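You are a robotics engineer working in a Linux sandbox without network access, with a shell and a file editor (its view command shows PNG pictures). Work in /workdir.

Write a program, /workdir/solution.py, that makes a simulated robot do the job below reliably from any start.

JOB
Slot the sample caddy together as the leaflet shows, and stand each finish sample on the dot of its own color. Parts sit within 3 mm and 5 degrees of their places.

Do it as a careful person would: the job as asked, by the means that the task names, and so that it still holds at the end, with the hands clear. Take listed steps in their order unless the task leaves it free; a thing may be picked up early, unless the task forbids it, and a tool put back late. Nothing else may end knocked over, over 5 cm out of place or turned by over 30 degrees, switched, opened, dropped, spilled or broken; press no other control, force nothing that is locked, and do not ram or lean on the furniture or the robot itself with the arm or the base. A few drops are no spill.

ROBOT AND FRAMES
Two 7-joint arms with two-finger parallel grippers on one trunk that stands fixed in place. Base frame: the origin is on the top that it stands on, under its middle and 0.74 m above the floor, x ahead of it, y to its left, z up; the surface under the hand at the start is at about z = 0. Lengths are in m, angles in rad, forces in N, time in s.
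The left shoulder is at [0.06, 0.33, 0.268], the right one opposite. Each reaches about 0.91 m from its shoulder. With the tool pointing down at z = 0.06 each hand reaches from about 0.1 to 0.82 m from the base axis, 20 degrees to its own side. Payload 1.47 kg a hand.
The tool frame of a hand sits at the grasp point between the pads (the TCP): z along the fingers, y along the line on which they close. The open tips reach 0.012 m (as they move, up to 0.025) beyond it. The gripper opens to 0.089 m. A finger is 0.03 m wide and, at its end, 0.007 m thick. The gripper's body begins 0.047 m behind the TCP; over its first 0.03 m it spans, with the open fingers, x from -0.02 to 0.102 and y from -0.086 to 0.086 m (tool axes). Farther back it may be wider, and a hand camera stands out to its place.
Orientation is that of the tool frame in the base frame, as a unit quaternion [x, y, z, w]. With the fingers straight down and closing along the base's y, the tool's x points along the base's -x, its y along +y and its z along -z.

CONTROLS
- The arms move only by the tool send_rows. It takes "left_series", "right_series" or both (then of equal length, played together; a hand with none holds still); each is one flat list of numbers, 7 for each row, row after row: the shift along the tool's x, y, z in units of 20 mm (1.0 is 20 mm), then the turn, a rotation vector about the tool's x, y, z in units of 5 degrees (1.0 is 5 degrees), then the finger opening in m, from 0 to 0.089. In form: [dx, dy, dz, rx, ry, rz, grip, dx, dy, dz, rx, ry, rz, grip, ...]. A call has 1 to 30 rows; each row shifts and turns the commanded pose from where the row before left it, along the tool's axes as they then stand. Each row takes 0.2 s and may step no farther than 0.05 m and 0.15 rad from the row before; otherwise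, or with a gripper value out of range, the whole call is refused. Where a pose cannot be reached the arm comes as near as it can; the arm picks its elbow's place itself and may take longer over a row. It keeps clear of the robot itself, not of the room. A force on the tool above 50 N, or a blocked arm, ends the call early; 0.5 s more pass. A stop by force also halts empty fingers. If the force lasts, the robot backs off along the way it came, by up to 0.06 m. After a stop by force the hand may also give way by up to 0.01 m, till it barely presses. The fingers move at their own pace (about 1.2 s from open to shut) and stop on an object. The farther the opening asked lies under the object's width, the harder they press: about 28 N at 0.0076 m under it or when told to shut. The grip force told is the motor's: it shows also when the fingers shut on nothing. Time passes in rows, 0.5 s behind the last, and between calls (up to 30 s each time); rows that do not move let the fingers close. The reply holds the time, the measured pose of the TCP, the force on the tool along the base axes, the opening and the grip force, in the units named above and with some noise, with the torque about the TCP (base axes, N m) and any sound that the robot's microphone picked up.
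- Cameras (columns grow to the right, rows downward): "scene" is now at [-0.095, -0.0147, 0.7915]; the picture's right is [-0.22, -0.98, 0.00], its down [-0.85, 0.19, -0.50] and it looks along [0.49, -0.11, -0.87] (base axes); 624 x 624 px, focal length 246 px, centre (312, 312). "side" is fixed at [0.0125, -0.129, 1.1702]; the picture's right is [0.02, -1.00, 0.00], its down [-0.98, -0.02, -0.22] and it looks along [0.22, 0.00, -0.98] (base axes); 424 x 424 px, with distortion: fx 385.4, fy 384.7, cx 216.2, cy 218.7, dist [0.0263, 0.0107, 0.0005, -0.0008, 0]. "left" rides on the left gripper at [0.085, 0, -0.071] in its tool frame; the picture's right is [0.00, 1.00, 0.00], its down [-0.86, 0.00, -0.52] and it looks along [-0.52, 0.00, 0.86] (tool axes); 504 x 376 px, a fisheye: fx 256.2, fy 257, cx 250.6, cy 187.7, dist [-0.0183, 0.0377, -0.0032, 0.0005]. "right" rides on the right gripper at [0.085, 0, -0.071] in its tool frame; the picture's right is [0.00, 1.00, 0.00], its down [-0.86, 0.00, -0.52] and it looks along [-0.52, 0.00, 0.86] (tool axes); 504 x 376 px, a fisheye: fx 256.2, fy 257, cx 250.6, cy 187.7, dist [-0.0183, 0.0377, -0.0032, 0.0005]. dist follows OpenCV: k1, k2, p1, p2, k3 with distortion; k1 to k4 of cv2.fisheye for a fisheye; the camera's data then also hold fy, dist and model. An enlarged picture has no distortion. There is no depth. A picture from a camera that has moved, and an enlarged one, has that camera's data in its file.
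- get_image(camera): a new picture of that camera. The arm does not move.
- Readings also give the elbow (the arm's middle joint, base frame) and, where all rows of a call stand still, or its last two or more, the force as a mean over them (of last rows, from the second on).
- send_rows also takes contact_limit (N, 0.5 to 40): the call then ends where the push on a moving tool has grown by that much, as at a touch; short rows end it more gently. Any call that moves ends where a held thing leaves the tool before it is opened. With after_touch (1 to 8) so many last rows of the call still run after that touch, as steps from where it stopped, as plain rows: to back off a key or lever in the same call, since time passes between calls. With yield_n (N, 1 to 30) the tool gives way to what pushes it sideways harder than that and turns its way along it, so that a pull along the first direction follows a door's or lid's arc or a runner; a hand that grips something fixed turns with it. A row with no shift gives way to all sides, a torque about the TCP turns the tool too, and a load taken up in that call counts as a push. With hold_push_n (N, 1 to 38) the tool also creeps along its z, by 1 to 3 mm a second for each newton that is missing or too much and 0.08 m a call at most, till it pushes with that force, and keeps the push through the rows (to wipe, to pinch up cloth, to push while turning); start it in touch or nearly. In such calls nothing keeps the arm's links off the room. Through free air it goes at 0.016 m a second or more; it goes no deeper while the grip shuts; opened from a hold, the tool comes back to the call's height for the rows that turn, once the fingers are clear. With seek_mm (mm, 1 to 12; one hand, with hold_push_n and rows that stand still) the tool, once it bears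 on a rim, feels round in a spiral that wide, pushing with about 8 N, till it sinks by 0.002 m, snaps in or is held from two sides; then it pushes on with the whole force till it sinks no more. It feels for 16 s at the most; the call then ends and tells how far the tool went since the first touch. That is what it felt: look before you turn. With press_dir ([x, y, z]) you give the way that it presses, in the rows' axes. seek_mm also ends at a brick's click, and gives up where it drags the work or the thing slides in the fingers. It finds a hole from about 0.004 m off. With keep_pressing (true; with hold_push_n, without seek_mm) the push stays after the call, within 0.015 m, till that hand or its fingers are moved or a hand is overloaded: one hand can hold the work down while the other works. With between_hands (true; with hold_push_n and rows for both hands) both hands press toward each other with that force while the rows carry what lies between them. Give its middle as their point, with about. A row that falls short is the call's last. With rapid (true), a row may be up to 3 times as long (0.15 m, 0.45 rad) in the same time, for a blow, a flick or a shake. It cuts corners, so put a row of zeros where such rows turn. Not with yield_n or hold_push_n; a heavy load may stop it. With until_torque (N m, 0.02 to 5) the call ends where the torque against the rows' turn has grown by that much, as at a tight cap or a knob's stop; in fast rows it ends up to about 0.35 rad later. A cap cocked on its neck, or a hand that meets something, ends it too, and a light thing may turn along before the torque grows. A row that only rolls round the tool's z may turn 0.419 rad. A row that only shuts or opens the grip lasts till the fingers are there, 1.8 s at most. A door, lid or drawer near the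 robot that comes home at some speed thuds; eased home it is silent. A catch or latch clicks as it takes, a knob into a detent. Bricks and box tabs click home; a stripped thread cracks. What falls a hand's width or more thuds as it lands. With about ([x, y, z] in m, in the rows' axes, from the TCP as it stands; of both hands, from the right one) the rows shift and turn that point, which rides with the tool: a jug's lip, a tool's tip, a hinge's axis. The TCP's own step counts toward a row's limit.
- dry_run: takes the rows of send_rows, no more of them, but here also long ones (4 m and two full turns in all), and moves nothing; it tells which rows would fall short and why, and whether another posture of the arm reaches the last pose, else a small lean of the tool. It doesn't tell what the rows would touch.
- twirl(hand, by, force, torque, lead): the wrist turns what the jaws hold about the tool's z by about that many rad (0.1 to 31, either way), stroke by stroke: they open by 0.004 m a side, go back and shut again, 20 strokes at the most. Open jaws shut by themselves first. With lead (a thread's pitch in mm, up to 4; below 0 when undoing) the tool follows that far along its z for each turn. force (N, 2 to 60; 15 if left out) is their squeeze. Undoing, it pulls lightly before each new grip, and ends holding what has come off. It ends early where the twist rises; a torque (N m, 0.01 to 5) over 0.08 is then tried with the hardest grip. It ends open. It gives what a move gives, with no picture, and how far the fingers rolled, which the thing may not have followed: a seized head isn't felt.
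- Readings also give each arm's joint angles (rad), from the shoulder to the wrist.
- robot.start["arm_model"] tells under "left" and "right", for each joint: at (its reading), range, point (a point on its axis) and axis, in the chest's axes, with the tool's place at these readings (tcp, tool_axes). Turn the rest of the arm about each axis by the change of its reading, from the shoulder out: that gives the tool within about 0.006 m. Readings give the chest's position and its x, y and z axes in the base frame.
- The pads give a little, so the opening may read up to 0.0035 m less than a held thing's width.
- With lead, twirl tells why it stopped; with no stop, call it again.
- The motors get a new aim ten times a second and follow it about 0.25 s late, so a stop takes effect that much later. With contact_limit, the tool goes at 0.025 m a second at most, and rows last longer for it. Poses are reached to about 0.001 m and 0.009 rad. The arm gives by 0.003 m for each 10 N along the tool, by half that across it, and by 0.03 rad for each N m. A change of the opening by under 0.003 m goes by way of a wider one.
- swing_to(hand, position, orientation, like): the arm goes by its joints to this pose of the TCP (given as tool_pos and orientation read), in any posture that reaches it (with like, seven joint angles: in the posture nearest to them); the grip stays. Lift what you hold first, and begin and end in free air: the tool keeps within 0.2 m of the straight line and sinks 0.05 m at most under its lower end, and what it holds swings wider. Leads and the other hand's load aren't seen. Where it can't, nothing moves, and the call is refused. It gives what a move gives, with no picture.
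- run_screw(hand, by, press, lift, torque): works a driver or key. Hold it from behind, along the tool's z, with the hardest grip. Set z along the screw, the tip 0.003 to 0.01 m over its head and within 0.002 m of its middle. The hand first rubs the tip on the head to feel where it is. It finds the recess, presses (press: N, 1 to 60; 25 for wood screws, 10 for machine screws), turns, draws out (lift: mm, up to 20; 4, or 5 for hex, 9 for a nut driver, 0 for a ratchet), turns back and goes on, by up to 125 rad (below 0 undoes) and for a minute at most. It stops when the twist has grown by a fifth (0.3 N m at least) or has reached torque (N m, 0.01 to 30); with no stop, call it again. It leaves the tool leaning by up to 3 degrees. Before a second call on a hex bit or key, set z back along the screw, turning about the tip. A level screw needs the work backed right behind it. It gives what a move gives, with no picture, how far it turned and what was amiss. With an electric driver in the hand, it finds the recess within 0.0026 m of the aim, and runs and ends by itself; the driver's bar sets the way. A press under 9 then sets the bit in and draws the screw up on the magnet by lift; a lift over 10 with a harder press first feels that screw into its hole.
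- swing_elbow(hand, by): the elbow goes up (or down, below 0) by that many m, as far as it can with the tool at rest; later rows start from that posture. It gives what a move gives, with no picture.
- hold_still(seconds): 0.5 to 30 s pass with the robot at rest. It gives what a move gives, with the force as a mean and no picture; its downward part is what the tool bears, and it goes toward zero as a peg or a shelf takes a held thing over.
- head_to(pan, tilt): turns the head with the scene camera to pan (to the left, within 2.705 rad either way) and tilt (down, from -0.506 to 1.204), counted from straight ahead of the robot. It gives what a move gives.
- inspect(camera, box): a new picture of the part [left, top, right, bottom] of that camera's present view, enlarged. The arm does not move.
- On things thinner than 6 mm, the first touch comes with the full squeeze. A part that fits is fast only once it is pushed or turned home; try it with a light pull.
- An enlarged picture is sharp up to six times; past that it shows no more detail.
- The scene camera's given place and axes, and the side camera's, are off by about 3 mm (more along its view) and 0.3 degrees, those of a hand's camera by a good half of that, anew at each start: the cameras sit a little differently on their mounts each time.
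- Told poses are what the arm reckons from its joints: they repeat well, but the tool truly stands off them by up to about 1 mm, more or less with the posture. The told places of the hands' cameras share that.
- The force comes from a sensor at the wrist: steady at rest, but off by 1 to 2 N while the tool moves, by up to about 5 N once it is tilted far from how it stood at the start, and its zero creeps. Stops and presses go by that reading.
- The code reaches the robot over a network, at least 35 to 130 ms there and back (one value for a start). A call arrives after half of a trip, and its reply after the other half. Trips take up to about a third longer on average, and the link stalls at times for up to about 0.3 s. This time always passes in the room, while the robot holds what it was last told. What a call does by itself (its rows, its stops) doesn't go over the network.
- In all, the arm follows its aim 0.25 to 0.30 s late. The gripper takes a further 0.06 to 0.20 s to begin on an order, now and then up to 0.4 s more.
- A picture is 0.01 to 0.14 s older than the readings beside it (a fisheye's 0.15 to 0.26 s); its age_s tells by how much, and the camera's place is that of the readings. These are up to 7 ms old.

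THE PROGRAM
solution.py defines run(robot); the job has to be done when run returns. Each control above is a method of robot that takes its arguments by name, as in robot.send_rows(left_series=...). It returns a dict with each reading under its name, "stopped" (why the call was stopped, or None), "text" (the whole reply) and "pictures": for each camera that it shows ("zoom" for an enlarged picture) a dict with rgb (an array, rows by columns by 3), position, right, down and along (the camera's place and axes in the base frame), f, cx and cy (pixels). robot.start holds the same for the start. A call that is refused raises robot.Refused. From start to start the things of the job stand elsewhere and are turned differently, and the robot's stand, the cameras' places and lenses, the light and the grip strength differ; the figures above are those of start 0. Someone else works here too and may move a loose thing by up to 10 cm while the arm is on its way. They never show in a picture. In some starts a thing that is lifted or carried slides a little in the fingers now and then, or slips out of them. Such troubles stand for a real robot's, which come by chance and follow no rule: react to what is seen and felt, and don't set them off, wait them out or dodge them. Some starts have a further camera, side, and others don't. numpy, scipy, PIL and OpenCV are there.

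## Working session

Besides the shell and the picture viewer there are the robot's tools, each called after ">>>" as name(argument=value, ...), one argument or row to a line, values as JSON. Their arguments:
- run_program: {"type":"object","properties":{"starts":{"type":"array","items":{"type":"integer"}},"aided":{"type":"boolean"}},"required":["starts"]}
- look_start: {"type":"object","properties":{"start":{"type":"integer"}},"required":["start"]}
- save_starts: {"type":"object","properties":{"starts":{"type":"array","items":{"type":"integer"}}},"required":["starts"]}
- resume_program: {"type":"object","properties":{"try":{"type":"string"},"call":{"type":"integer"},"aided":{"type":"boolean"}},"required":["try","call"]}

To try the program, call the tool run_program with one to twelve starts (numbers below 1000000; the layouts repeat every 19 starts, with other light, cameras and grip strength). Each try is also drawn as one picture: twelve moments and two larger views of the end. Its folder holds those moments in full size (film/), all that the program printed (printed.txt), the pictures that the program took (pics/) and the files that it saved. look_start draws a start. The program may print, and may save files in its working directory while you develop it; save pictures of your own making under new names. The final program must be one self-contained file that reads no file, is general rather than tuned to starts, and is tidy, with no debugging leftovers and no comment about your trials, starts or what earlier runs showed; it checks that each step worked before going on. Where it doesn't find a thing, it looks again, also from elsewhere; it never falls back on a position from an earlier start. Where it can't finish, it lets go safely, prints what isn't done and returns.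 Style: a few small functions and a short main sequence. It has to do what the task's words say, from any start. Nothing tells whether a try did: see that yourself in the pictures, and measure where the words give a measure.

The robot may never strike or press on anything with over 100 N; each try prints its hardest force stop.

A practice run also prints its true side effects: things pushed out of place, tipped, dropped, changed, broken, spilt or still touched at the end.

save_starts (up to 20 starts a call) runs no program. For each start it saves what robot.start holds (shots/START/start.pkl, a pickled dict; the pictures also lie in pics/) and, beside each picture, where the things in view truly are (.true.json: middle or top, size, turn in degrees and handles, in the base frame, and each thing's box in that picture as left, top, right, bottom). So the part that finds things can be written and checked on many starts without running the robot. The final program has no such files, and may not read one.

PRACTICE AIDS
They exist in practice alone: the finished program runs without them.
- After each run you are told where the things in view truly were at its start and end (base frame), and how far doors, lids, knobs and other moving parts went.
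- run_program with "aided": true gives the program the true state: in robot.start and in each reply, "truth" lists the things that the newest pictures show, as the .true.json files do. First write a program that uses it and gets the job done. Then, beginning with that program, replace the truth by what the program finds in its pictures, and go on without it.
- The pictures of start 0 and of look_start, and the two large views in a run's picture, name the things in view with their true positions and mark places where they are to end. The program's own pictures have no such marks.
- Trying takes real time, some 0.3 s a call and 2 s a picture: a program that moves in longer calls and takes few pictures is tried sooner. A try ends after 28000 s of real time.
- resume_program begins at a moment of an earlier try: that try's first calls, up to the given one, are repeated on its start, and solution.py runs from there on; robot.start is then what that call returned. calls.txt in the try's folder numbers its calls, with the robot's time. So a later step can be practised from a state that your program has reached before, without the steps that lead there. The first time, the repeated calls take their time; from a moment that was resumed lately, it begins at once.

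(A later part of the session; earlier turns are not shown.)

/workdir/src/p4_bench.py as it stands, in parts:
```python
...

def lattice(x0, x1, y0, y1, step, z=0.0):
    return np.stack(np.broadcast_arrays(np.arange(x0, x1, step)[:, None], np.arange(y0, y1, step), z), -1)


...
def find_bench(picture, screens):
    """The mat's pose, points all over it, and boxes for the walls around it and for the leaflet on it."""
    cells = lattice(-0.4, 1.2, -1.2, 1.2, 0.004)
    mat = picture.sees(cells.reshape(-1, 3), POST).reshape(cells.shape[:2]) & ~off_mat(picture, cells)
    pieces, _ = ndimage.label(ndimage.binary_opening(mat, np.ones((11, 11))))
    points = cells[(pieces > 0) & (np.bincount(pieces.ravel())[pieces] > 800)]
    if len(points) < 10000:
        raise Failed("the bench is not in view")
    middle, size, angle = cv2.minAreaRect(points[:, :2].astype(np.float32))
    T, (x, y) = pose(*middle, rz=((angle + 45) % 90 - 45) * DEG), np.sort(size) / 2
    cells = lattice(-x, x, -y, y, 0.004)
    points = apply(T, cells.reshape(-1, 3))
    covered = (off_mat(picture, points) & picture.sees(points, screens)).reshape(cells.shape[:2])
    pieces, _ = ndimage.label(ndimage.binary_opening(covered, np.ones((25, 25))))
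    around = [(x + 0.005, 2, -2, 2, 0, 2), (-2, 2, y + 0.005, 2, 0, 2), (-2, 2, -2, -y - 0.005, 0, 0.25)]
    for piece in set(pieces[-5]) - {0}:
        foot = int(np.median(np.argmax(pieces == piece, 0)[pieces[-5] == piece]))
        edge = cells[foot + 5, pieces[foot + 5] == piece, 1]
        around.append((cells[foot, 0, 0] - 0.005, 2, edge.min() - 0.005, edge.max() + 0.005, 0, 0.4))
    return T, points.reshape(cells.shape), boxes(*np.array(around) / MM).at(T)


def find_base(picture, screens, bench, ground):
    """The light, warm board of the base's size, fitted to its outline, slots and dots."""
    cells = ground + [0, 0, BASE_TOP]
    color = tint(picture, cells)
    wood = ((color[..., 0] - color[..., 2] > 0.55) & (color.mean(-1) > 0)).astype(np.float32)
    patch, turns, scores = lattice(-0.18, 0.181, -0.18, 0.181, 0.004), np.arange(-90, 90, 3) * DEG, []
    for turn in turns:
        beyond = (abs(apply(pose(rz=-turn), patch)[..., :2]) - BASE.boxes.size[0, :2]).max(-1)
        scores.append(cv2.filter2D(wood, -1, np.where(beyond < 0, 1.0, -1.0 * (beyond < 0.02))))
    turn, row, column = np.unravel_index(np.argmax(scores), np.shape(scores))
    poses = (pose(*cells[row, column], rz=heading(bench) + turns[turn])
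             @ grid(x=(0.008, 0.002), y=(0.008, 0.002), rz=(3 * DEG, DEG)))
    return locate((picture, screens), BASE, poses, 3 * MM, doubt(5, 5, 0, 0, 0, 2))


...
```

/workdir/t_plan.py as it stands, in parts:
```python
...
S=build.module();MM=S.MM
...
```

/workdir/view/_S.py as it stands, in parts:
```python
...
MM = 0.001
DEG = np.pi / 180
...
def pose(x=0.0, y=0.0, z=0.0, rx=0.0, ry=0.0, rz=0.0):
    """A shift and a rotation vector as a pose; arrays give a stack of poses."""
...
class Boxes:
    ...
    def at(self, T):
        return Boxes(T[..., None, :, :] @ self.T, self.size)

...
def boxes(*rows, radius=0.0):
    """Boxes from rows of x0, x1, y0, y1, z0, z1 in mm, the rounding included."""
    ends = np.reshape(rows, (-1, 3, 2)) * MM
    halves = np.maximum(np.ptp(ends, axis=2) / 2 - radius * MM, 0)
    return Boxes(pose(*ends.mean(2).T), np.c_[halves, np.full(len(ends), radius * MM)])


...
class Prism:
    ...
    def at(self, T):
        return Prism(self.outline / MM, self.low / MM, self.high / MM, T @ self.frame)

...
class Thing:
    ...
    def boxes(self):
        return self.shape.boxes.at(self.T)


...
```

```bash
cd /workdir && cat src/p5_cell.py src/p6_work.py
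```

```text
# ---------------------------------------------------------------- the work place and what is known of it

REST = np.array([1.45, 0.1, -1.2, 1.0, 0.0, 0.9])
HOVER, TRAVEL = 0.17, 0.145
DOWN = pose(ry=np.pi)
RESTS = {SAMPLE: pose()[None], CLIP: pose(rz=np.arange(0, 90, 15) * DEG)}


def floor(height):
    return boxes((-2000, 2000, -2000, 2000, -500, height / MM))


class Cell:
    """The two arms, the room around them, the caddy and the loose things on the bench."""

    def __init__(self, robot):
        self.robot = robot
        self.arms = [Arm(robot, hand) for hand in ("left", "right")]
        self.out = list(self.arms)
        self.walls, self.ground = boxes(), lattice(0, 0.5, -0.35, 0.35, 0.004)
        self.caddy, self.racks, self.loose = [], {}, []

    def things(self, but=None):
        return joined([thing.boxes for thing in self.caddy + self.loose if thing is not but] + list(self.racks.values()))

    def count(self, shape):
        return sum(thing.shape is shape for thing in self.loose)

    def other(self, arm):
        return self.arms[arm is self.arms[0]]

    def room(self, arm, parked=True):
        """What the arm has to keep clear of, apart from the bench and the things on it."""
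        other = self.other(arm)
        return self.walls + POST + other.boxes_at(np.r_[REST, other.q[6]] if parked else other.q)

    def obstacles(self, arm, but):
        return self.room(arm).grown(8 * MM) + floor(0) + self.things(but)

    def built(self):
        """The base and the boards that are in it, as one shape."""
        into = inv(self.caddy[0].T)
        solids = [solid.at(into @ thing.T) for thing in self.caddy for solid in thing.shape.solids]
        return Shape("caddy", solids, boxes(), 3 * MM, marks=BASE.marks)

    # moving about

    def go(self, arm, q, height=TRAVEL):
        for posture in arm.route(q, self.room(arm, parked=False) + floor(TRAVEL), height):
            arm.swing(posture)

    def park(self, arm, **height):
        if arm in self.out:
            self.go(arm, np.r_[REST, arm.q[6]], **height)
            self.out.remove(arm)

    def travel(self, arm, q):
        self.park(self.other(arm))
        self.out = [arm]
        self.go(arm, q)

    # looking

    def picture(self, data, mount=np.eye(4)):
        picture = Picture(data, mount)
        picture.screens = self.walls + POST + joined(arm.boxes_at(arm.q, loaded=False) for arm in self.arms)
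        picture.mat = commonest_tone(picture, self.ground[::5, ::5], picture.screens + self.things())
        return picture

    def look(self, arm):
        arm.call("hold_still", seconds=0.5)
        return self.picture(self.robot.get_image(camera=arm.hand)["pictures"][arm.hand], arm.mount)

    def view(self, picture, but=None):
        return picture, picture.screens + self.things(but)

    def find_room(self):
        """Find the bench and its walls, take the arms out of the way, and look again for all of it and the base."""
        picture = self.picture(self.robot.start["pictures"]["scene"])
        self.bench, self.ground, self.walls = find_bench(picture, picture.screens)
        for arm in self.arms:
            self.park(arm, height=min(0.24, arm.tool[2, 3] - 0.04))
        self.walls = boxes()
        picture = self.picture(self.robot.get_image(camera="scene")["pictures"]["scene"])
        self.bench, self.ground, self.walls = find_bench(picture, picture.screens)
        base = find_base(picture, picture.screens, self.bench, self.ground)
        if base.score < 0.4:
            raise Failed("the base is not in view")
        self.caddy = [Thing(BASE, base.T)]

    def calibrate(self, arm):
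        """Look at the base from all sides: that tells its pose and how the hand camera sits on its mount."""
        base, pictures = self.caddy[0], []
        above = base.T @ pose(z=0.24, rz=np.arange(8) * np.pi / 4) @ DOWN
        q, cost = arm.postures_for(above[:, None], arm.hand_boxes(arm.gap), self.room(arm))
        if np.isinf(cost.min()):
            raise Failed(f"the {arm.hand} hand cannot get over the base")
        for roll in np.linspace(-2.4, 2.4, 4) * np.sign(-arm.q[6] or 1):
            self.travel(arm, np.r_[q[cost.argmin(), :6], roll])
            pictures.append(self.look(arm))
        views = [self.view(picture, but=base) for picture in pictures]
        base.T = locate(views[0], BASE, base.T @ grid(x=(0.012, 0.003), y=(0.012, 0.003)), 2 * MM, doubt(5, 5, 0, 0, 0, 1)).T
        fit = refine(views, BASE, base.T, doubt(5, 5, 0, 0, 0, 1), 4 * MM, doubt(2, 2, 2, 0.2, 0.2, 0.2))
        if fit.score < 0.7:
            raise Failed(f"the {arm.hand} hand camera does not see the base")
        base.T, arm.mount = fit.T, fit.mount
        for picture in pictures:
            picture.T = picture.T @ arm.mount
        return pictures

    def find_racks(self, pictures):
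        """Look for the racks that are not known yet; the boards in them become loose things."""
        for shape, boards in RACKS:
            if shape not in self.racks:
                rests = pose(rz=heading(self.bench) + np.arange(4) * np.pi / 2)
                fits = (fit for picture in pictures for fit in search(*self.view(picture), shape, rests, self.ground))
                if fit := next((fit for fit in fits if fit.share > 0.68 and fit.shown > 0.7), None):
                    T = refine([self.view(picture) for picture in pictures], shape, fit.T, doubt(2, 2, 0, 0, 0, 1), 2 * MM).T
                    self.racks[shape] = shape.boxes[:1].at(T)
                    self.loose += [Thing(board.shape, T @ board.T) for board in boards]

    def scan(self, picture):
        """Bring the list of samples and clips up to date with a picture."""
        self.loose = [thing for thing in self.loose if not is_gone(*self.view(picture, but=thing), thing)]
        near = self.ground[norm(self.ground - picture.eye, axis=-1) < 0.6]
        for shape, rests in RESTS.items():
            while self.count(shape) < 12:
                view = picture, picture.screens + self.things().grown(3 * MM)
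                found = [Thing(shape, fit.T, disc_color(*view, fit.T @ pose(z=shape.top)))
                         for fit in search(*view, shape, rests, near)
                         if fit.share > 0.7 and fit.shown > 0.7 and stands_out(*view, shape, fit.T)]
                found = [thing for thing in found if np.isfinite(thing.color).all()]
                if not found:
                    break
                self.loose.append(found[0])

    def in_sight(self, picture, screens, spots):
        """Which spots of the bench are near enough and wholly in view, with room for a thing on them."""
        seen = norm(spots - picture.eye, axis=1) < 0.55
        for offset in ((0, 0, 0.02), (0, 0, 0.08), (0.02, 0, 0), (-0.02, 0, 0), (0, 0.02, 0), (0, -0.02, 0)):
            seen[seen] = picture.sees(spots[seen] + offset, screens)
        return seen

    def lookouts(self, spots):
        """Arms and postures to look from, first those whose camera sees the most of the spots."""
        options = []
        for arm in self.arms:
            q, screens = RANDOM.permutation(arm.pool[arm.pool_tools[:, 2, 3] < 0.42])[:250], self.room(arm) + self.things()
            for posture in q[arm.room_left(q, self.room(arm) + floor(TRAVEL), TRAVEL) > 0.04]:
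                count = self.in_sight(arm.sight(posture), screens + arm.boxes_at(posture), spots).sum()
                options.append((count / (6 + norm(posture - arm.q) + 3 * (arm not in self.out)), arm, posture))
        return [option[1:] for option in sorted(options, key=lambda option: -option[0])]

    def look_at(self, spots):
        for arm, posture in self.lookouts(spots)[:6]:
            with suppress(Failed):
                self.travel(arm, posture)
                return self.look(arm)
        raise Failed("no arm gets to where it could look")

    def survey(self, done, pictures=()):
        """Look over the bench from one place after another until `done` is true."""
        spots = self.ground[7:-7:5, 7:-7:5].reshape(-1, 3)
        pictures, unseen = list(pictures), spots
        for _ in range(30):
            if done():
                return
            picture = pictures.pop() if pictures else self.look_at(unseen)
            self.find_racks([picture])
            self.scan(picture)
            seen = self.in_sight(*self.view(picture), unseen)
            unseen = unseen[~seen] if pictures or 0 < seen.mean() < 1 else spots
        raise Failed("not all parts are found")


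# ---------------------------------------------------------------- taking and placing

class Handling:
    """How a kind of part is handled: its width, the opening to take it with, the height above its seat at which
    it can first touch (all mm), and its grips, best first, as the finger tips' x and z (mm) and the lean (degrees)."""

    def __init__(self, width, opening, entry, grips):
        self.width, self.opening, self.entry = width * MM, opening * MM, entry * MM
        x, z, lean = np.transpose(grips)
        self.grips = pose(x * MM, 0, z * MM, ry=lean * DEG) @ DOWN @ pose(z=-tip_reach(self.width))
        self.release = self.width + 7 * MM


LEANS = (0, 15, -15, 30, -30, 45, -45)
HANDLING = {
    DIVIDER: Handling(6, 24, 10, [(0, 20, 0), (0, 22, -15), (0, 22, 15)]),
    LONG_SIDE: Handling(6, 24, 50, [(-64, 22, 0), (-64, 33, -25)]),
    HANDLE: Handling(6, 24, 50, [(-25, 95, 0), (-10, 97, -15)]),
    CLIP: Handling(23, 45, 12, [(0, 14, lean) for lean in LEANS]),
    SAMPLE: Handling(45, 65, 60, [(0, 63, lean) for lean in LEANS])}


def backed_off(thing, poses, grip, distance):
    """The tool poses that far back on the way to a grip: along the tool for a thing on the mat, else straight up."""
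    tools = poses @ grip
    way = np.where(poses[..., 2:3, 3] < 3 * MM, -tools[..., :3, 2] / -tools[..., 2:3, 2], [0, 0, 1])
    return pose(*np.moveaxis(way * np.asarray(distance)[..., None], -1, 0)) @ tools


def ways_in(cell, arm, thing, poses, grip, opening):
    """For a thing at each of the poses, the tool's way from hovering height to the grip, and the room left on it."""
    hand = arm.hand_boxes(opening)
    rise = HOVER - np.minimum(thing.shape.boxes.at(poses).lowest(), hand.at(poses @ grip).lowest())
    paths = backed_off(thing, poses[:, None], grip, rise[:, None] * np.linspace(1, 0, 9))
    gaps = hand.at(paths.reshape(-1, 4, 4)).gap(cell.obstacles(arm, but=thing))
    return paths, gaps.reshape(len(paths), -1).min(1)


def best_way(cell, arm, thing, poses, grip, opening):
    """The cost of the best of those ways, the pose that it leads to, and the posture to start it from."""
    paths, gaps = ways_in(cell, arm, thing, poses, grip, opening)
    free = np.flatnonzero(gaps > 0.5 * MM)
    if not len(free):
        return np.inf, None, None
    q, cost = arm.postures_for(paths[free], arm.hand_boxes(opening), cell.obstacles(arm, but=thing))
    cost += 0.01 / gaps[free]
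    return cost.min(), poses[free[cost.argmin()]], q[cost.argmin()]


def plan(cell, thing, goals):
    """The arm, grip, pose and posture with which a thing is best taken so that it can be put at one of the goals."""
    how, options = HANDLING[thing.shape], []
    for rank, grip in enumerate(how.grips):
        for arm in cell.arms:
            cost, T, posture = best_way(cell, arm, thing, thing.T @ thing.shape.turns, grip, how.opening)
            if np.isfinite(cost):
                cost += best_way(cell, arm, thing, goals, grip, how.release)[0] + 2 * rank + (arm not in cell.out)
                options.append((cost, arm, grip, T, posture))
        if any(option[0] < 2 * rank + 14 for option in options):
            break
    options = [option for option in options if np.isfinite(option[0])]
    if not options:
        raise Failed(f"no grip serves for the {thing.shape.name}")
    return min(options, key=lambda option: option[0])[1:]


def measure(cell, picture, thing, span):
    """Fit a thing that should stand within `span` of where it was last seen."""
    turn = 12 * DEG * (thing.shape is CLIP)
    poses = thing.T @ grid(x=(span, 2 * MM), y=(span, 2 * MM), rz=(turn, 6 * DEG))
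    fit = track(cell.view(picture, but=thing), thing.shape, thing.T, poses, 1.2 * MM, doubt(3, 3, 0.3, 0.2, 0.2, 5))
    if fit.score < 0.6:
        cell.loose.remove(thing)
        raise Failed(f"the {thing.shape.name} is not where it was")
    thing.T = fit.T


def feel(arm, *targets):
    """Go gently through free air."""
    if stopped := arm.move(*targets, contact_limit=6):
        raise Failed(f"the {arm.hand} hand met something: {stopped}")


def rise(arm, thing, grip):
    """Draw the hand back to hovering height, the way it came."""
    lowest = min(arm.hand_boxes(arm.gap).at(arm.aim).lowest(), thing.boxes.lowest())
    arm.move(backed_off(thing, arm.aim @ inv(grip), grip, HOVER - lowest))


def take(cell, thing, goals):
    """Take a thing and lift it; returns the arm that holds it."""
    how = HANDLING[thing.shape]
    arm, grip, thing.T, posture = plan(cell, thing, goals)
    cell.travel(arm, posture)
    arm.move(opening=how.opening)
    picture = cell.look(arm)
    measure(cell, picture, thing, 0.01)
    cell.scan(picture)
    if ways_in(cell, arm, thing, thing.T[None], grip, how.opening)[1] < 0:
        raise Failed(f"something is in the way of the {thing.shape.name}")
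    feel(arm, backed_off(thing, thing.T, grip, 0.045))
    measure(cell, cell.look(arm), thing, 0.004)
    feel(arm, backed_off(thing, thing.T, grip, 0.04), thing.T @ grip)
    arm.move(opening=0)
    if abs(arm.gap - how.width) > 3 * MM:
        raise Failed(f"the fingers did not close on the {thing.shape.name}")
    arm.load = Thing(thing.shape, inv(arm.tool) @ thing.T)
    rise(arm, thing, grip)
    return arm


def between_pads(T):
    """A held thing's pose in the tool's frame, squared up as flat pads hold it."""
    T = DOWN @ T
    return DOWN @ pose(T[0, 3], 0, T[2, 3], ry=np.arctan2(T[0, 2], T[2, 2]))


def measure_held(arm, picture, thing):
    """Fit the held thing, which may have slid in the fingers; returns the tool's pose at that picture."""
    if abs(arm.gap - HANDLING[thing.shape].width) > 3 * MM:
        raise Failed(f"the {thing.shape.name} has left the fingers")
    tool, held = picture.T @ inv(arm.camera @ arm.mount), between_pads(arm.load.T)
    poses = tool @ pose(z=0.02) @ grid(x=(0.01, 0.002), z=(0.022, 0.002), ry=(16 * DEG, 2 * DEG)) @ pose(z=-0.02) @ held
    fit = track((picture, picture.screens), thing.shape, tool @ held, poses, 0.6 * MM, doubt(2, 0.5, 2, 0.4, 2, 0.4))
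    if fit.share < 0.55:
        raise Failed(f"the {thing.shape.name} is not seen well in the fingers")
    thing.T, arm.load.T = fit.T, inv(tool) @ fit.T
    return tool


def line_up(cell, arm, thing, seat):
    """Measure the held thing and the caddy in one picture; returns the tool pose that puts the thing in its seat."""
    picture = cell.look(arm)
    measure_held(arm, picture, thing)
    screens = picture.screens + joined(thing.boxes for thing in cell.loose)
    caddy = refine([(picture, screens)], cell.built(), cell.caddy[0].T, doubt(1, 1, 1, 0.2, 0.2, 0.3), 2 * MM)
    if caddy.share < 0.5:
        raise Failed("the caddy is not seen well")
    return caddy.T @ seat @ inv(arm.load.T)


def lower(arm, home, entry, seek):
    """Lower the held thing to its seat; where it lands on a rim, feel round for the way in."""
    arm.move(pose(z=entry + 0.002) @ home, pose(z=-0.004) @ home, contact_limit=8)
    if seek and arm.tool[2, 3] - home[2, 3] > 2.5 * MM:
        arm.move(hold_push_n=10, seek_mm=3, press_dir=(-arm.aim[2, :3]).tolist())
        arm.move(pose(z=home[2, 3] - arm.aim[2, 3] - 0.004) @ arm.aim, contact_limit=8)


def insert(cell, arm, thing, goals):
    """Carry the held thing over its place, line it up, push it home and let go."""
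    how, grip = HANDLING[thing.shape], inv(between_pads(arm.load.T))
    cost, goal, posture = best_way(cell, arm, thing, goals, grip, how.release)
    if np.isinf(cost):
        raise Failed(f"the {thing.shape.name} cannot be brought to its place")
    cell.travel(arm, posture)
    seat = inv(cell.caddy[0].T) @ goal
    home = line_up(cell, arm, thing, seat)
    for attempt in range(5):
        if arm.move(pose(z=how.entry + 0.006) @ home, contact_limit=6):
            arm.move(pose(z=0.01) @ arm.aim)
        lower(arm, line_up(cell, arm, thing, seat), how.entry, seek=attempt > 0)
        home = line_up(cell, arm, thing, seat)
        if apart(home @ arm.load.T, thing.T) < 2.5 * MM:
            break
        arm.move(pose(z=home[2, 3] + how.entry + 0.006 - arm.aim[2, 3]) @ arm.aim)
    else:
        raise Failed(f"the {thing.shape.name} does not go in")
    arm.move(opening=how.release)
    arm.load = None
    rise(arm, thing, grip)
    return goal
```

```bash
cd /workdir && cat log.py m2.py dev.py fake.py t_plan.py truth.py build.py
```

```text
# ---- development logging
import time, pickle
np.set_printoptions(suppress=True, precision=2, linewidth=220)
K6 = np.array([1e3] * 3 + [180 / np.pi] * 3)
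NCALL = [0]
LOG = []
TRUTH = {}
def say(*a):
    LOG.append(f"{time.process_time():.0f} #{NCALL[0]} " + " ".join(str(x) for x in a))
    open("log.txt", "a").write(LOG[-1] + "\n")
class Spy:
    def __init__(s, robot): s.robot, s.start, s.Refused = robot, robot.start, robot.Refused
    def __getattr__(s, name):
        def f(**k):
            r = getattr(s.robot, name)(**k); NCALL[0] += 1
            for t in r.get("truth") or []: TRUTH[t["name"], tuple(t["centre"])] = t
            if name in ("send_rows", "swing_to"):
                h = k.get("hand") or ("left" if "left_series" in k else "right")
                extra = [l for l in r["text"].split("\n") if not l.startswith(("left_", "right_", "left joints", "right joints", "clock", "chest", "head", "truth"))]
                say("   ", name, h, r["clock"], np.array(r[h + "_tool_pos"]) * 1e3, "F", r[h + "_ft_force"], "gap", r[h + "_finger_gap"], r[h + "_finger_force"],
                    {a: b for a, b in k.items() if not a.endswith("series") and a not in ("hand", "position", "orientation", "like")} or "", (r["stopped"] or "").replace("the force on the tool changed by as much as was asked; the commanded pose now lies on the row's line, as far along as the tool got", "touch"), " | ".join(extra)[:300])
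            elif name == "get_image": say("    picture", k["camera"])
            return r
        return f
def wrap(owner, name, show):
    old = owner[name] if isinstance(owner, dict) else getattr(owner, name)
    def new(*a, **k):
        try: out = old(*a, **k)
        except Failed as e:
            say(name, "FAILED", e); raise
        m = show(out, *a, **k)
        if m is not None: say(name, m)
        return out
    if isinstance(owner, dict): owner[name] = new
    else: setattr(owner, name, new)
def fitstr(f): return f"{vector(f.T) * K6} share {f.share:.2f} shown {f.shown:.2f}"
wrap(globals(), "search", lambda f, p, s, shape, *a: f"{shape.name} {fitstr(f[0])}" if f and f[0].share > 0.4 else None)
def dump(p, cell, *a):
    pickle.dump(dict(data=p.data, T=p.T, mat=p.mat, screens=(p.screens.T, p.screens.size), caddy=[(t.shape.name, t.T) for t in cell.caddy],
                     loose=[(t.shape.name, t.T, t.color) for t in cell.loose], racks={s.name: (b.T, b.size) for s, b in cell.racks.items()},
                     bench=getattr(cell, "bench", None), ground=cell.ground[[0, -1]][:, [0, -1]], walls=(cell.walls.T, cell.walls.size),
                     tools={a.hand: a.tool for a in cell.arms}, q={a.hand: a.q for a in cell.arms}), open(f"look_{NCALL[0]:04d}.pkl", "wb"))
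wrap(Cell, "picture", dump)
wrap(globals(), "is_gone", lambda g, p, s, t: f"{t.shape.name} {t.T[:3, 3] * 1e3}" if g else None)
wrap(Cell, "calibrate", lambda o, c, a: f"{a.hand} base {vector(c.caddy[0].T) * K6} mount {vector(a.mount) * K6}")
wrap(globals(), "plan", lambda o, c, t, g: f"{t.shape.name} at {(vector(t.T) * K6)[[0, 1, 2, 5]]} arm {o[0].hand} grip {vector(o[1] @ inv(DOWN)) * K6} q {o[3]}")
_refine = refine
def refine(views, shape, T, *a):
    f = _refine(views, shape, T, *a)
    import sys
    if sys._getframe(1).f_code.co_name not in ("search", "locate", "track"): say("  refine", shape.name, fitstr(f), "moved", vector(inv(T) @ f.T) * K6)
    return f
wrap(globals(), "locate", lambda f, v, shape, poses, *a: f"{shape.name} {fitstr(f)} moved {vector(inv(poses[len(poses) // 2]) @ f.T) * K6}")
wrap(globals(), "track", lambda f, v, shape, T, *a: f"{shape.name} {fitstr(f)} moved {vector(inv(T) @ f.T) * K6}")
wrap(globals(), "line_up", lambda T, c, arm, t, seat: f"part off seat {vector(inv(T @ arm.load.T) @ t.T) * K6} lag {vector(inv(arm.aim) @ arm.tool) * K6}")
def run(robot):
    cell = Cell(Spy(robot))
    cell.find_room()
    pictures = [p for arm in cell.arms for p in cell.calibrate(arm)]
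    cell.find_racks(pictures)
    base = cell.caddy[0]
    dots = [np.nanmedian([disc_color(*cell.view(p, base), base.T @ pose(x * MM, y * MM)) for p in pictures], 0) for x, y in DOTS]
    cell.survey(lambda: len(cell.racks) == 2 and cell.count(SAMPLE) >= 6 and cell.count(CLIP) >= 4, pictures)
    for t in cell.loose: say(t.shape.name, (vector(t.T) * K6)[[0, 1, 5]], t.color)
    places = ([(DIVIDER, pose(0, y * MM)) for y in SLOTS_Y] + [(LONG_SIDE, pose(x * MM, rz=np.pi / 2)) for x in SIDES_X] + [(HANDLE, pose(rz=np.pi / 2))]
              + [(CLIP, pose(x * MM, y * MM, 38 * MM)) for x in SIDES_X for y in (96, -96)] + [(SAMPLE, pose(x * MM, y * MM)) for x, y in DOTS])
    for k, (shape, T) in enumerate(places):
        say("=====", k, shape.name)
        things = [t for t in cell.loose if t.shape is shape]
        if shape is SAMPLE:
            i, j = linear_sum_assignment(norm(np.array(dots[k - 11:])[:, None] - [t.color for t in things], axis=-1))
            things = [things[j[0]]]
        thing, goals = things[0], base.T @ T @ shape.turns
        try:
            arm = take(cell, thing, goals)
            goal = insert(cell, arm, thing, goals)
        except Failed as e:
            print("FAILED", k, e); break
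        f = refine([cell.view(cell.look(arm), thing)], shape, goal, doubt(2, 2, 2, 2, 2, 2), 0.003)
        thing.T = goal; cell.loose.remove(thing); cell.caddy.append(thing)
    print("calls", NCALL, "cpu", time.process_time())
import json,pickle,glob,numpy as np,cv2
from PIL import Image
np.set_printoptions(suppress=True,precision=2,linewidth=200)
K6=np.array([1e3]*3+[180/np.pi]*3)
def load(path):
    if path.endswith('.pkl'):
        d=pickle.load(open(path,'rb'))
        return list(d['pictures'].values())[0] if 'pictures' in d else d
    d=json.load(open(path[:-4]+'.json'));d={k:(np.array(v) if isinstance(v,list) else v) for k,v in d.items()}
    d['rgb']=np.array(Image.open(path))[...,:3];return d
def shapes(S): return {s.name:s for s in (S.DIVIDER,S.LONG_SIDE,S.HANDLE,S.CLIP,S.SAMPLE,S.BASE,S.RACKS[0][0],S.RACKS[1][0])}
def look(S,path):
    """(picture, cell) as they were when that picture was taken"""
    d=pickle.load(open(path,'rb'));p=S.Picture(d['data']);p.T=d['T'];p.mat=d['mat'];p.screens=S.Boxes(*d['screens'])
    c=S.Cell.__new__(S.Cell);N=shapes(S)
    c.caddy=[S.Thing(N[n],T) for n,T in d['caddy']];c.loose=[S.Thing(N[n],T,col) for n,T,col in d['loose']]
    c.racks={N[n]:S.Boxes(*b) for n,b in d['racks'].items()};c.bench=d['bench'];c.walls=S.Boxes(*d['walls'])
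    g=d['ground'];n=int(round(np.linalg.norm(g[1,0]-g[0,0])/0.004))+1;m=int(round(np.linalg.norm(g[0,1]-g[0,0])/0.004))+1
    c.ground=g[0,0]+np.linspace(0,1,n)[:,None,None]*(g[1,0]-g[0,0])+np.linspace(0,1,m)[None,:,None]*(g[0,1]-g[0,0])
    c.d=d
    return p,c
def overlay(S,pic,items,sc=2):
    im=cv2.resize(np.asarray(pic.data['rgb'],np.uint8),None,fx=sc,fy=sc,interpolation=cv2.INTER_CUBIC)
    im=((im/255.)**0.75*255).astype(np.uint8)
    for shape,T,screens in items:
        e=S.in_view(pic,screens,S.front_edges(pic,shape,T),T)
        if not len(e): continue
        uv,n,s=S.edge_pixels(pic,e,T);px=np.maximum(0.0003*s,2.0);m,st=S.nearest_edges(pic,uv,n,px)
        ok=np.clip(st/0.03-0.7,0,1)/(1+(m/(0.4*px))**2)>0.35
        for (u,v),o in zip(uv*sc-0.5,ok): cv2.circle(im,(int(u*16),int(v*16)),12,(0,255,0) if o else (255,0,0),-1,cv2.LINE_AA,4)
    return im
def sheet(ims,name,cols=2):
    h=max(i.shape[0] for i in ims);w=max(i.shape[1] for i in ims)
    ims=[np.pad(i,((0,h-i.shape[0]),(0,w-i.shape[1]),(0,0))) for i in ims]
    while len(ims)%cols: ims.append(ims[0]*0)
    Image.fromarray(np.vstack([np.hstack(ims[k:k+cols]) for k in range(0,len(ims),cols)])).save(name)
"""A cell built from a saved start and its true places, with a robot that only keeps its joint angles."""
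import pickle,numpy as np
from truth import truth
def cell_for(S,i):
    class R:
        Refused=ValueError
    r=R();r.start=pickle.load(open(f'/workdir/shots/{i}/start.pkl','rb'))
    c=S.Cell(r);p=c.picture(r.start['pictures']['scene'])
    c.bench,c.ground,c.walls=S.find_bench(p,p.screens)
    T=truth(i);yaw=-0.1047
    TR=[S.pose(*np.mean([t['centre'][:2] for t in T if t['name'] in n],0),rz=yaw) for n in (['short divider'],['long side','handle panel'])]
    base=TR[0]@S.pose(0,-0.2455,0.02)
    c.caddy=[S.Thing(S.BASE,base)]
    c.start_walls=c.walls
    c.walls=c.walls[:3]+S.boxes((210,2000,-200,200,-20,380)).at(base)
    for (shape,boards),t in zip(S.RACKS,TR):
        c.racks[shape]=shape.boxes[:1].at(t);c.loose+=[S.Thing(b.shape,t@b.T) for b in boards]
    for t in T:
        sh=S.CLIP if 'clip' in t['name'] else S.SAMPLE if 'sample' in t['name'] else None
        if sh: c.loose.append(S.Thing(sh,S.pose(*t['centre'][:2],rz=np.radians(t['yaw'])),t['name'].split()[0]))
    for a in c.arms:
        a.reading=dict(a.reading)
        def swing(q,a=a): a.reading[f'{a.hand}_joint angles']=list(q);a.aim=a.tool_at(np.array(q));a.swings=getattr(a,'swings',0)+1
        a.swing=swing
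    return c
def places(S):
    MM=S.MM
    return ([(S.DIVIDER,S.pose(0,y*MM)) for y in S.SLOTS_Y]+[(S.LONG_SIDE,S.pose(x*MM,rz=np.pi/2)) for x in S.SIDES_X]+[(S.HANDLE,S.pose(rz=np.pi/2))]
      +[(S.CLIP,S.pose(x*MM,y*MM,38*MM)) for x in S.SIDES_X for y in (96,-96)]+[(S.SAMPLE,S.pose(x*MM,y*MM)) for x,y in S.DOTS])
import build,time,fake,sys
from dev import *
S=build.module();MM=S.MM
for i in map(int,sys.argv[1:]):
    c=fake.cell_for(S,i);t0=time.time();line=f'{i}: '
    w=c.walls;c.walls=c.start_walls
    try:
        for a in c.arms: c.park(a,height=min(0.24,a.tool[2,3]-0.04))
    except S.Failed as e: line+=f'PARK {e} '
    c.walls=w
    order=['grey','brown','black','white','yellow','red']
    for k,(shape,T) in enumerate(fake.places(S)):
        ts=[t for t in c.loose if t.shape is shape and (shape is not S.SAMPLE or t.color==order[k-11])]
        goals=c.caddy[0].T@T@shape.turns
        if ts:
            t=ts[0];how=S.HANDLING[shape]
            try:
                arm,grip,t.T,q=S.plan(c,t,goals);g=[n for n,x in enumerate(how.grips) if np.allclose(x,grip)][0]
                c1=S.best_way(c,arm,t,t.T[None],grip,how.opening)[0]
                c.travel(arm,q);arm.load=S.Thing(shape,S.inv(grip))
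                c2,goal,q=S.best_way(c,arm,t,goals,grip,how.release);c.travel(arm,q);arm.load=None
                line+=f' {shape.name.split()[-1][0]}{arm.hand[0].upper()}{g}({c1:.0f},{c2:.0f})'
            except S.Failed as e: line+=f' [{shape.name} {t.T[:2,3]} {e}]';c.arms[0].load=c.arms[1].load=None
            c.loose.remove(t)
        c.caddy.append(S.Thing(shape,goals[0]))
    print(line,f'{time.time()-t0:.0f}s swings',sum(getattr(a,'swings',0) for a in c.arms),flush=True)
import json,glob,numpy as np
def truth(i):
    T={}
    for f in glob.glob(f'/workdir/shots/{i}/pics/*.true.json'):
        for t in json.load(open(f))['things']:
            T[(t['name'],tuple(t['centre']))]=t
    return list(T.values())
if __name__=='__main__':
  for i in range(19):
    T=truth(i)
    D=sorted([t for t in T if t['name']=='short divider'],key=lambda t:t['centre'][1])
    L=sorted([t for t in T if t['name'] in('long side','handle panel')],key=lambda t:t['centre'][1])
    print(i,'div',[(t['centre'][:2],t['yaw']) for t in D[:1]+D[-1:]],len(D),'long',[(t['name'][0],t['centre'][:2],t['yaw']) for t in L])
    print('    clips',[(*t['centre'][:2],t['yaw']) for t in T if t['name']=='corner clip'])
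    print('    samples',[(t['name'].split()[0],*t['centre'][:2]) for t in T if 'sample' in t['name']], {t['name'] for t in T if t['name'] not in ('short divider','long side','handle panel','corner clip') and 'sample' not in t['name']})
import glob,sys
def text(extra=None,upto=9):
    s=''.join(open(f).read() for f in sorted(glob.glob('/workdir/src/p[0-9]*.py')) if int(f.split('/p')[-1][0])<=upto)
    return s+(open(extra).read() if extra else '')
def module(upto=9,extra=None):
    import types
    open('/workdir/view/_S.py','w').write(text(extra,upto))
    m=types.ModuleType('S');sys.modules['S']=m
    exec(compile(text(extra,upto),'/workdir/view/_S.py','exec'),m.__dict__);return m
if __name__=='__main__':
    open('/workdir/solution.py','w').write(text(sys.argv[1] if len(sys.argv)>1 else None).rstrip('\n')+'\n')
```

View /workdir/start0/pics/000_scene.png

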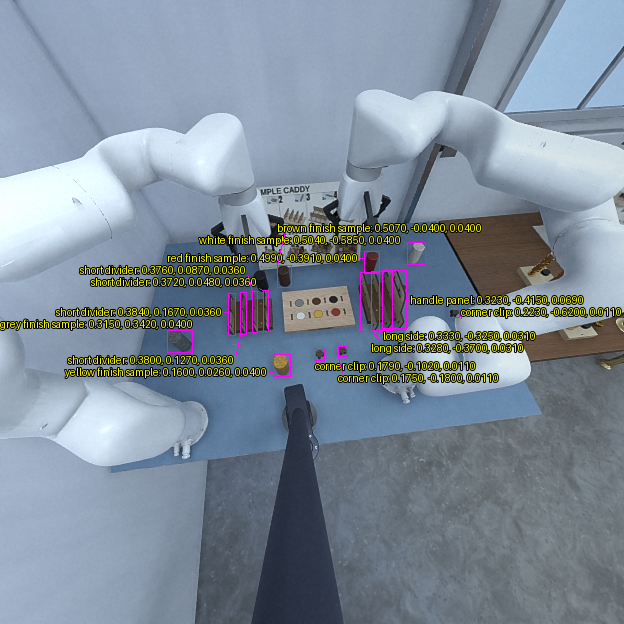

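```bash
cd /workdir && ls runs runs/013 | head -60; cat t_bench.py; python3 truth.py | head -30
```

```text
runs:
002_start12
003_start12
004_start2
005_start12
006_start5
007_start5
008_start5
009_start5
010_start14
010_start2
011_start1
011_start14
012_start12
013_start12
013_start5
import build,pickle,numpy as np,time,cv2
from dev import *
import cam
S=build.module()
class R: pass
ims=[]
for i in range(19):
    r=R();r.start=pickle.load(open(f'shots/{i}/start.pkl','rb'))
    A={h:S.Arm(r,h) for h in('left','right')}
    scr=S.joined(a.boxes_at(a.q) for a in A.values())+S.POST
    view=(S.Picture(r.start['pictures']['scene']),scr)
    t=time.time();T,half,room=S.find_bench(view);t1=time.time()-t
    f=S.find_base(view)
    print(i,T[:2,3].round(3),round(np.degrees(S.heading(T)),1),np.round(half,3),[((b.T[0,:2,3]-b.T[0,:2,0]*b.size[0,0]).round(3),float(b.size[0,1].round(3))) for b in [room[[k]] for k in range(3,len(room.size))]],'base',f.T[:2,3].round(4),round(np.degrees(S.heading(f.T)),1),round(f.share,2),round(t1,1),round(time.time()-t,1))
0 div [([0.372, 0.048], -6.0), ([0.384, 0.167], -6.0)] 4 long [('h', [0.323, -0.415], -6.0), ('l', [0.328, -0.37], -6.0), ('l', [0.333, -0.325], -6.0)]
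    clips [(0.179, -0.102, 117.0), (0.223, -0.62, -20.0), (0.175, -0.18, 96.0), (0.368, -0.478, -131.0)]
    samples [('white', 0.504, -0.585), ('yellow', 0.16, 0.026), ('red', 0.499, -0.391), ('grey', 0.315, 0.342), ('brown', 0.507, -0.04)] set()
1 div [([0.372, -0.002], -6.0), ([0.384, 0.117], -6.0)] 4 long [('h', [0.323, -0.465], -6.0), ('l', [0.328, -0.42], -6.0), ('l', [0.333, -0.375], -6.0)]
    clips [(0.15, -0.205, -72.0), (0.12, -0.506, -1.0), (0.051, -0.222, -9.0), (0.155, -0.431, 42.0)]
    samples [('white', 0.463, -0.536), ('yellow', 0.12, 0.003), ('red', 0.501, -0.288), ('grey', 0.247, -0.004), ('brown', 0.494, -0.145)] set()
2 div [([0.372, 0.398], -6.0), ([0.384, 0.517], -6.0)] 4 long [('h', [0.323, -0.065], -6.0), ('l', [0.328, -0.02], -6.0), ('l', [0.333, 0.025], -6.0)]
    clips [(0.205, 0.106, -94.0), (0.302, -0.113, 159.0), (0.088, 0.004, -12.0), (0.176, 0.048, -173.0)]
    samples [('white', 0.431, -0.247), ('yellow', 0.553, 0.617), ('red', 0.493, 0.154), ('grey', 0.389, 0.653), ('brown', 0.519, 0.478)] set()
3 div [([0.372, 0.298], -6.0), ([0.384, 0.417], -6.0)] 4 long [('h', [0.323, -0.165], -6.0), ('l', [0.328, -0.12], -6.0), ('l', [0.333, -0.075], -6.0)]
    clips [(0.195, 0.058, 117.0), (0.16, -0.042, -54.0), (0.132, -0.145, -25.0), (0.131, -0.232, 122.0)]
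    samples [('white', 0.272, -0.272), ('yellow', 0.339, 0.508), ('red', 0.511, -0.199), ('grey', 0.21, 0.13), ('brown', 0.5, 0.131)] set()
4 div [([0.372, 0.298], -6.0), ([0.384, 0.417], -6.0)] 4 long [('h', [0.323, -0.165], -6.0), ('l', [0.328, -0.12], -6.0), ('l', [0.333, -0.075], -6.0)]
    clips [(0.082, -0.078, -39.0), (0.023, -0.196, 89.0), (0.138, -0.205, -159.0), (0.221, -0.021, -65.0)]
    samples [('white', 0.254, -0.298), ('yellow', 0.199, 0.592), ('red', 0.499, -0.019), ('grey', 0.634, 0.489), ('brown', 0.53, -0.169)] set()
5 div [([0.372, 0.198], -6.0), ([0.384, 0.317], -6.0)] 4 long [('h', [0.323, -0.265], -6.0), ('l', [0.328, -0.22], -6.0), ('l', [0.333, -0.175], -6.0)]
    clips [(0.057, -0.191, -169.0), (0.18, -0.281, -82.0), (0.195, -0.454, -152.0), (0.203, -0.386, 46.0)]
    samples [('white', 0.477, -0.293), ('yellow', 0.233, 0.276), ('red', 0.488, -0.196), ('grey', 0.302, 0.41), ('brown', 0.598, 0.261)] set()
6 div [([0.422, 0.348], -6.0), ([0.434, 0.467], -6.0)] 4 long [('h', [0.373, -0.115], -6.0), ('l', [0.378, -0.07], -6.0), ('l', [0.383, -0.025], -6.0)]
    clips [(0.137, -0.061, 108.0), (0.121, 0.095, 53.0), (0.199, 0.086, 16.0), (0.134, -0.243, -124.0)]
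    samples [('white', 0.338, -0.225), ('yellow', 0.556, 0.495), ('red', 0.55, -0.023), ('grey', 0.252, 0.422), ('brown', 0.547, 0.12)] set()
7 div [([0.372, 0.298], -6.0), ([0.384, 0.417], -6.0)] 4 long [('h', [0.323, -0.165], -6.0), ('l', [0.328, -0.12], -6.0), ('l', [0.333, -0.075], -6.0)]
    clips [(0.142, 0.035, 22.0), (0.304, -0.315, 70.0), (0.271, -0.241, -91.0), (0.056, 0.074, 101.0)]
    samples [('white', 0.073, -0.077), ('yellow', 0.506, 0.486), ('red', 0.406, -0.275), ('grey', 0.059, 0.202), ('brown', 0.547, 0.293)] set()
8 div [([0.372, 0.398], -6.0), ([0.384, 0.517], -6.0)] 4 long [('h', [0.323, -0.065], -6.0), ('l', [0.328, -0.02], -6.0), ('l', [0.333, 0.025], -6.0)]
    clips [(0.055, -0.149, -7.0), (0.274, -0.127, 144.0), (0.182, -0.149, 27.0), (0.096, 0.004, -163.0)]
    samples [('white', 0.491, -0.135), ('yellow', 0.354, 0.734), ('red', 0.51, 0.02), ('grey', 0.208, 0.351), ('brown', 0.507, 0.259)] set()
9 div [([0.422, 0.348], -6.0), ([0.434, 0.467], -6.0)] 4 long [('h', [0.373, -0.115], -6.0), ('l', [0.378, -0.07], -6.0), ('l', [0.383, -0.025], -6.0)]
    clips [(0.201, 0.085, 86.0), (0.153, -0.216, 111.0), (0.232, 0.005, 26.0), (0.187, -0.101, -83.0)]
    samples [('white', 0.546, -0.107), ('yellow', 0.284, 0.413), ('red', 0.549, 0.137), ('grey', 0.37, 0.66), ('brown', 0.575, 0.396)] set()ls: cannot access 'runs/013': No such file or directory
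```

```bash
cd /workdir && python3 - <<'E'
p='src/p4_bench.py';s=open(p).read()
old=s[s.index("    around = [(x + 0.005"):s.index("def find_base")]
new='''    walls = boxes(*np.array([(x + 0.005, 2, -2, 2, 0, 2), (-2, 2, y + 0.005, 2, 0, 2), (-2, 2, -2, -y - 0.005, 0, 0.25)]) / MM)
    for piece in set(pieces[-5]) - {0}:
        foot = int(np.median(np.argmax(pieces == piece, 0)[pieces[-5] == piece]))
        edge = cells[foot + 5, pieces[foot + 5] == piece, 1] / MM
        walls += boxes((-8, 300, edge.min() - 5, edge.max() + 5, -50, 315)).at(pose(cells[foot, 0, 0], ry=LEAFLET_LEAN))
    return T, points.reshape(cells.shape), walls.at(T)


'''
s=s.replace(old,new).replace("def lattice(","LEAFLET_LEAN = 30 * DEG\n\n\ndef lattice(",1)
open(p,'w').write(s)
p='fake.py';s=open(p).read()
s=s.replace("S.boxes((210,2000,-200,200,-20,380)).at(base)","S.boxes((-8,300,-217,217,-50,315)).at(base@S.pose(0.219,0,-0.02,ry=S.LEAFLET_LEAN))")
open(p,'w').write(s)
E
(python3 t_plan.py 0 1 2 3 4 5 6 7 8 9 > view/a.txt &  python3 t_plan.py 10 11 12 13 14 15 16 17 18 > view/b.txt; wait); cat view/a.txt view/b.txt
```

```text
0:  dL0(3,3) dL0(3,3) dL0(3,3) dL0(3,3) sL0(5,3) [long side [ 0.33 -0.37] no grip serves for the long side] pR0(3,2) cR0(4,6) cR0(3,6) cL0(3,6) cR0(4,7) sL0(3,4) sL0(2,4) sR0(2,5) sR0(2,5) sR0(3,5) 11s swings 40
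1:  dL0(3,3) dL0(3,3) dL0(3,3) dL0(3,3) sR0(5,3) sR1(4,5) pR0(2,2) cL1(3,9) cR1(4,9) cL2(4,9) cR2(5,9) sR0(2,4) sR0(2,5) sR0(2,5) sR0(3,5) sR0(2,5) 10s swings 41
2:  dL0(3,3) dL0(3,3) dL0(3,3) dL0(3,3) sL0(5,3) sL1(4,5) pL0(2,2) cL0(4,6) cL0(3,6) cL3(4,22) cL0(3,6) sL0(2,4) sL0(2,5) sR0(2,5) sL0(2,5) sL0(2,5) 9s swings 40
3:  dL0(3,3) dL0(3,3) dL0(3,3) dL0(3,3) sL0(5,3) sL1(4,5) pL0(2,2) cL0(3,6) cL0(3,6) cL0(3,7) cL1(4,9) sL0(3,4) sL0(2,5) sL0(2,5) sL0(2,5) sR0(2,5) 8s swings 36
4:  dL0(3,3) dL0(3,3) dL0(3,3) dL0(3,3) sL0(5,3) sL1(4,5) pL0(2,2) cL2(3,9) cL0(10,6) cL1(3,9) cL0(4,6) sL0(2,4) sR0(3,5) sL0(3,5) sL0(3,5) sL0(2,5) 9s swings 40
5:  dR0(3,3) dR0(3,3) dR0(3,3) dL0(3,3) sL0(5,3) sR1(4,5) pR0(2,2) cL1(3,9) cL1(4,9) cR1(4,9) cL1(3,9) sL0(3,4) sL0(2,5) sR0(2,5) sR0(4,5) sR0(2,5) 12s swings 45
6:  dL0(3,3) dL0(3,3) dL0(3,3) dL0(3,3) sL0(5,3) sL1(4,5) pL0(2,2) cL0(3,6) cL0(4,6) cL0(3,6) cL2(3,9) sL0(3,4) sL0(2,5) sL0(2,5) sL0(2,5) sL0(2,5) 9s swings 36
7:  dL0(3,3) dL0(3,3) dL0(3,3) dL0(3,3) sL0(5,3) sL1(4,5) pL0(2,2) cL0(6,6) cL0(3,6) cL0(3,7) [corner clip [0.06 0.07] no grip serves for the corner clip] sR1(3,4) sL0(3,5) sL0(2,5) sL0(2,5) sR0(2,5) 10s swings 38
8:  dL0(3,3) dL0(3,3) dL0(3,3) dL0(3,3) sL0(5,3) sL1(4,5) pL0(2,2) cL0(3,7) cL0(3,6) cL0(3,7) cL3(4,22) sL1(4,4) sL0(2,5) sL0(2,5) sL0(2,5) sL0(3,5) 12s swings 36
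9:  dL0(3,3) dL0(3,3) dL0(3,3) dL0(3,3) sL0(5,3) sL1(4,5) pL0(2,2) cL0(3,6) cL1(3,9) cL0(3,6) cL0(3,6) sL0(2,4) sL0(2,5) sL0(2,5) sL0(3,5) sL0(2,5) 12s swings 36
10:  dR0(3,3) dR0(3,3) dR0(3,3) dL0(3,3) sL0(5,3) sR1(4,5) pR0(2,2) cL0(4,6) cR1(5,9) cL0(3,7) cL1(3,9) sL0(2,4) sL0(2,5) sR0(2,5) sR0(2,4) sR0(2,5) 13s swings 44
11:  dL0(3,3) dL0(3,3) dL0(3,3) dL0(3,3) sL0(5,3) sL1(4,5) pL0(2,2) cL0(3,6) cL0(3,6) cL0(5,7) cL2(3,9) sL0(2,4) sL0(2,5) sL0(2,5) sL0(4,5) sL0(2,5) 9s swings 36
12:  dR0(3,3) dR0(3,3) dR0(3,3) dL0(3,3) sL0(5,3) sR1(4,5) pR0(2,2) cL2(3,9) cR0(4,6) cR0(3,6) cL0(4,6) sR1(6,4) sL0(2,5) sR0(3,5) sL0(2,5) sL0(2,5) 9s swings 48
13:  dL0(3,3) dL0(3,3) dL0(3,3) dL0(3,3) sL0(5,3) sR1(4,5) pR0(2,2) cL1(3,9) cL0(3,6) cL1(3,9) sR0(4,4) sR0(2,5) sL0(2,5) sR0(3,5) sR0(3,5) sR0(3,5) 10s swings 43
14:  dL0(3,3) dL0(3,3) dL0(3,3) dL0(3,3) sR0(5,3) sR1(4,5) pR0(3,2) cR0(4,6) cL0(3,6) cR1(6,9) sR0(2,4) sR0(2,5) sL0(3,5) sR0(3,5) sR0(3,5) sL0(2,4) 12s swings 43
15:  dR0(3,3) dR0(3,3) dR0(3,3) dL0(3,3) sL0(5,3) sR1(4,5) pR0(2,2) cL0(3,6) cL0(3,6) cL1(3,9) cR2(6,9) sR1(2,4) sL0(2,5) sR0(2,5) sL0(3,5) sR0(2,5) 13s swings 44
16:  dL0(3,3) dL0(3,3) dL0(3,3) dL0(3,3) sL0(5,3) sL1(4,5) pL0(2,2) cL0(3,6) cL0(3,6) cL0(3,6) cL0(3,7) sL0(2,4) sL0(2,5) sL0(2,5) sL0(2,5) sL0(3,5) 12s swings 36
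17:  dR0(3,3) dL0(3,3) dL0(3,3) dL0(3,3) sL0(5,3) sL1(4,5) pL0(2,2) cL0(3,6) cL0(3,6) cL0(3,7) cL1(3,9) sL0(2,4) sL0(2,5) sR0(3,5) sL0(4,5) sR0(2,5) 12s swings 40
18:  dL0(3,3) dL0(3,3) dL0(3,3) dL0(3,3) sL0(5,3) sL1(4,5) pL0(2,2) cL0(3,6) cL1(3,9) cL0(13,7) cL0(3,6) sL0(4,4) sL0(2,5) sL0(2,5) sL0(2,5) sL0(2,5) 12s swings 36
```

```bash
cd /workdir && sed -i 's/if apart(home @ arm.load.T, thing.T) < 2.5 \* MM:/if apart(home @ arm.load.T, thing.T) < 3.5 * MM:/' src/p6_work.py && cat log.py m2.py > e2.py && python3 build.py e2.py
```

```text
(no output)
```

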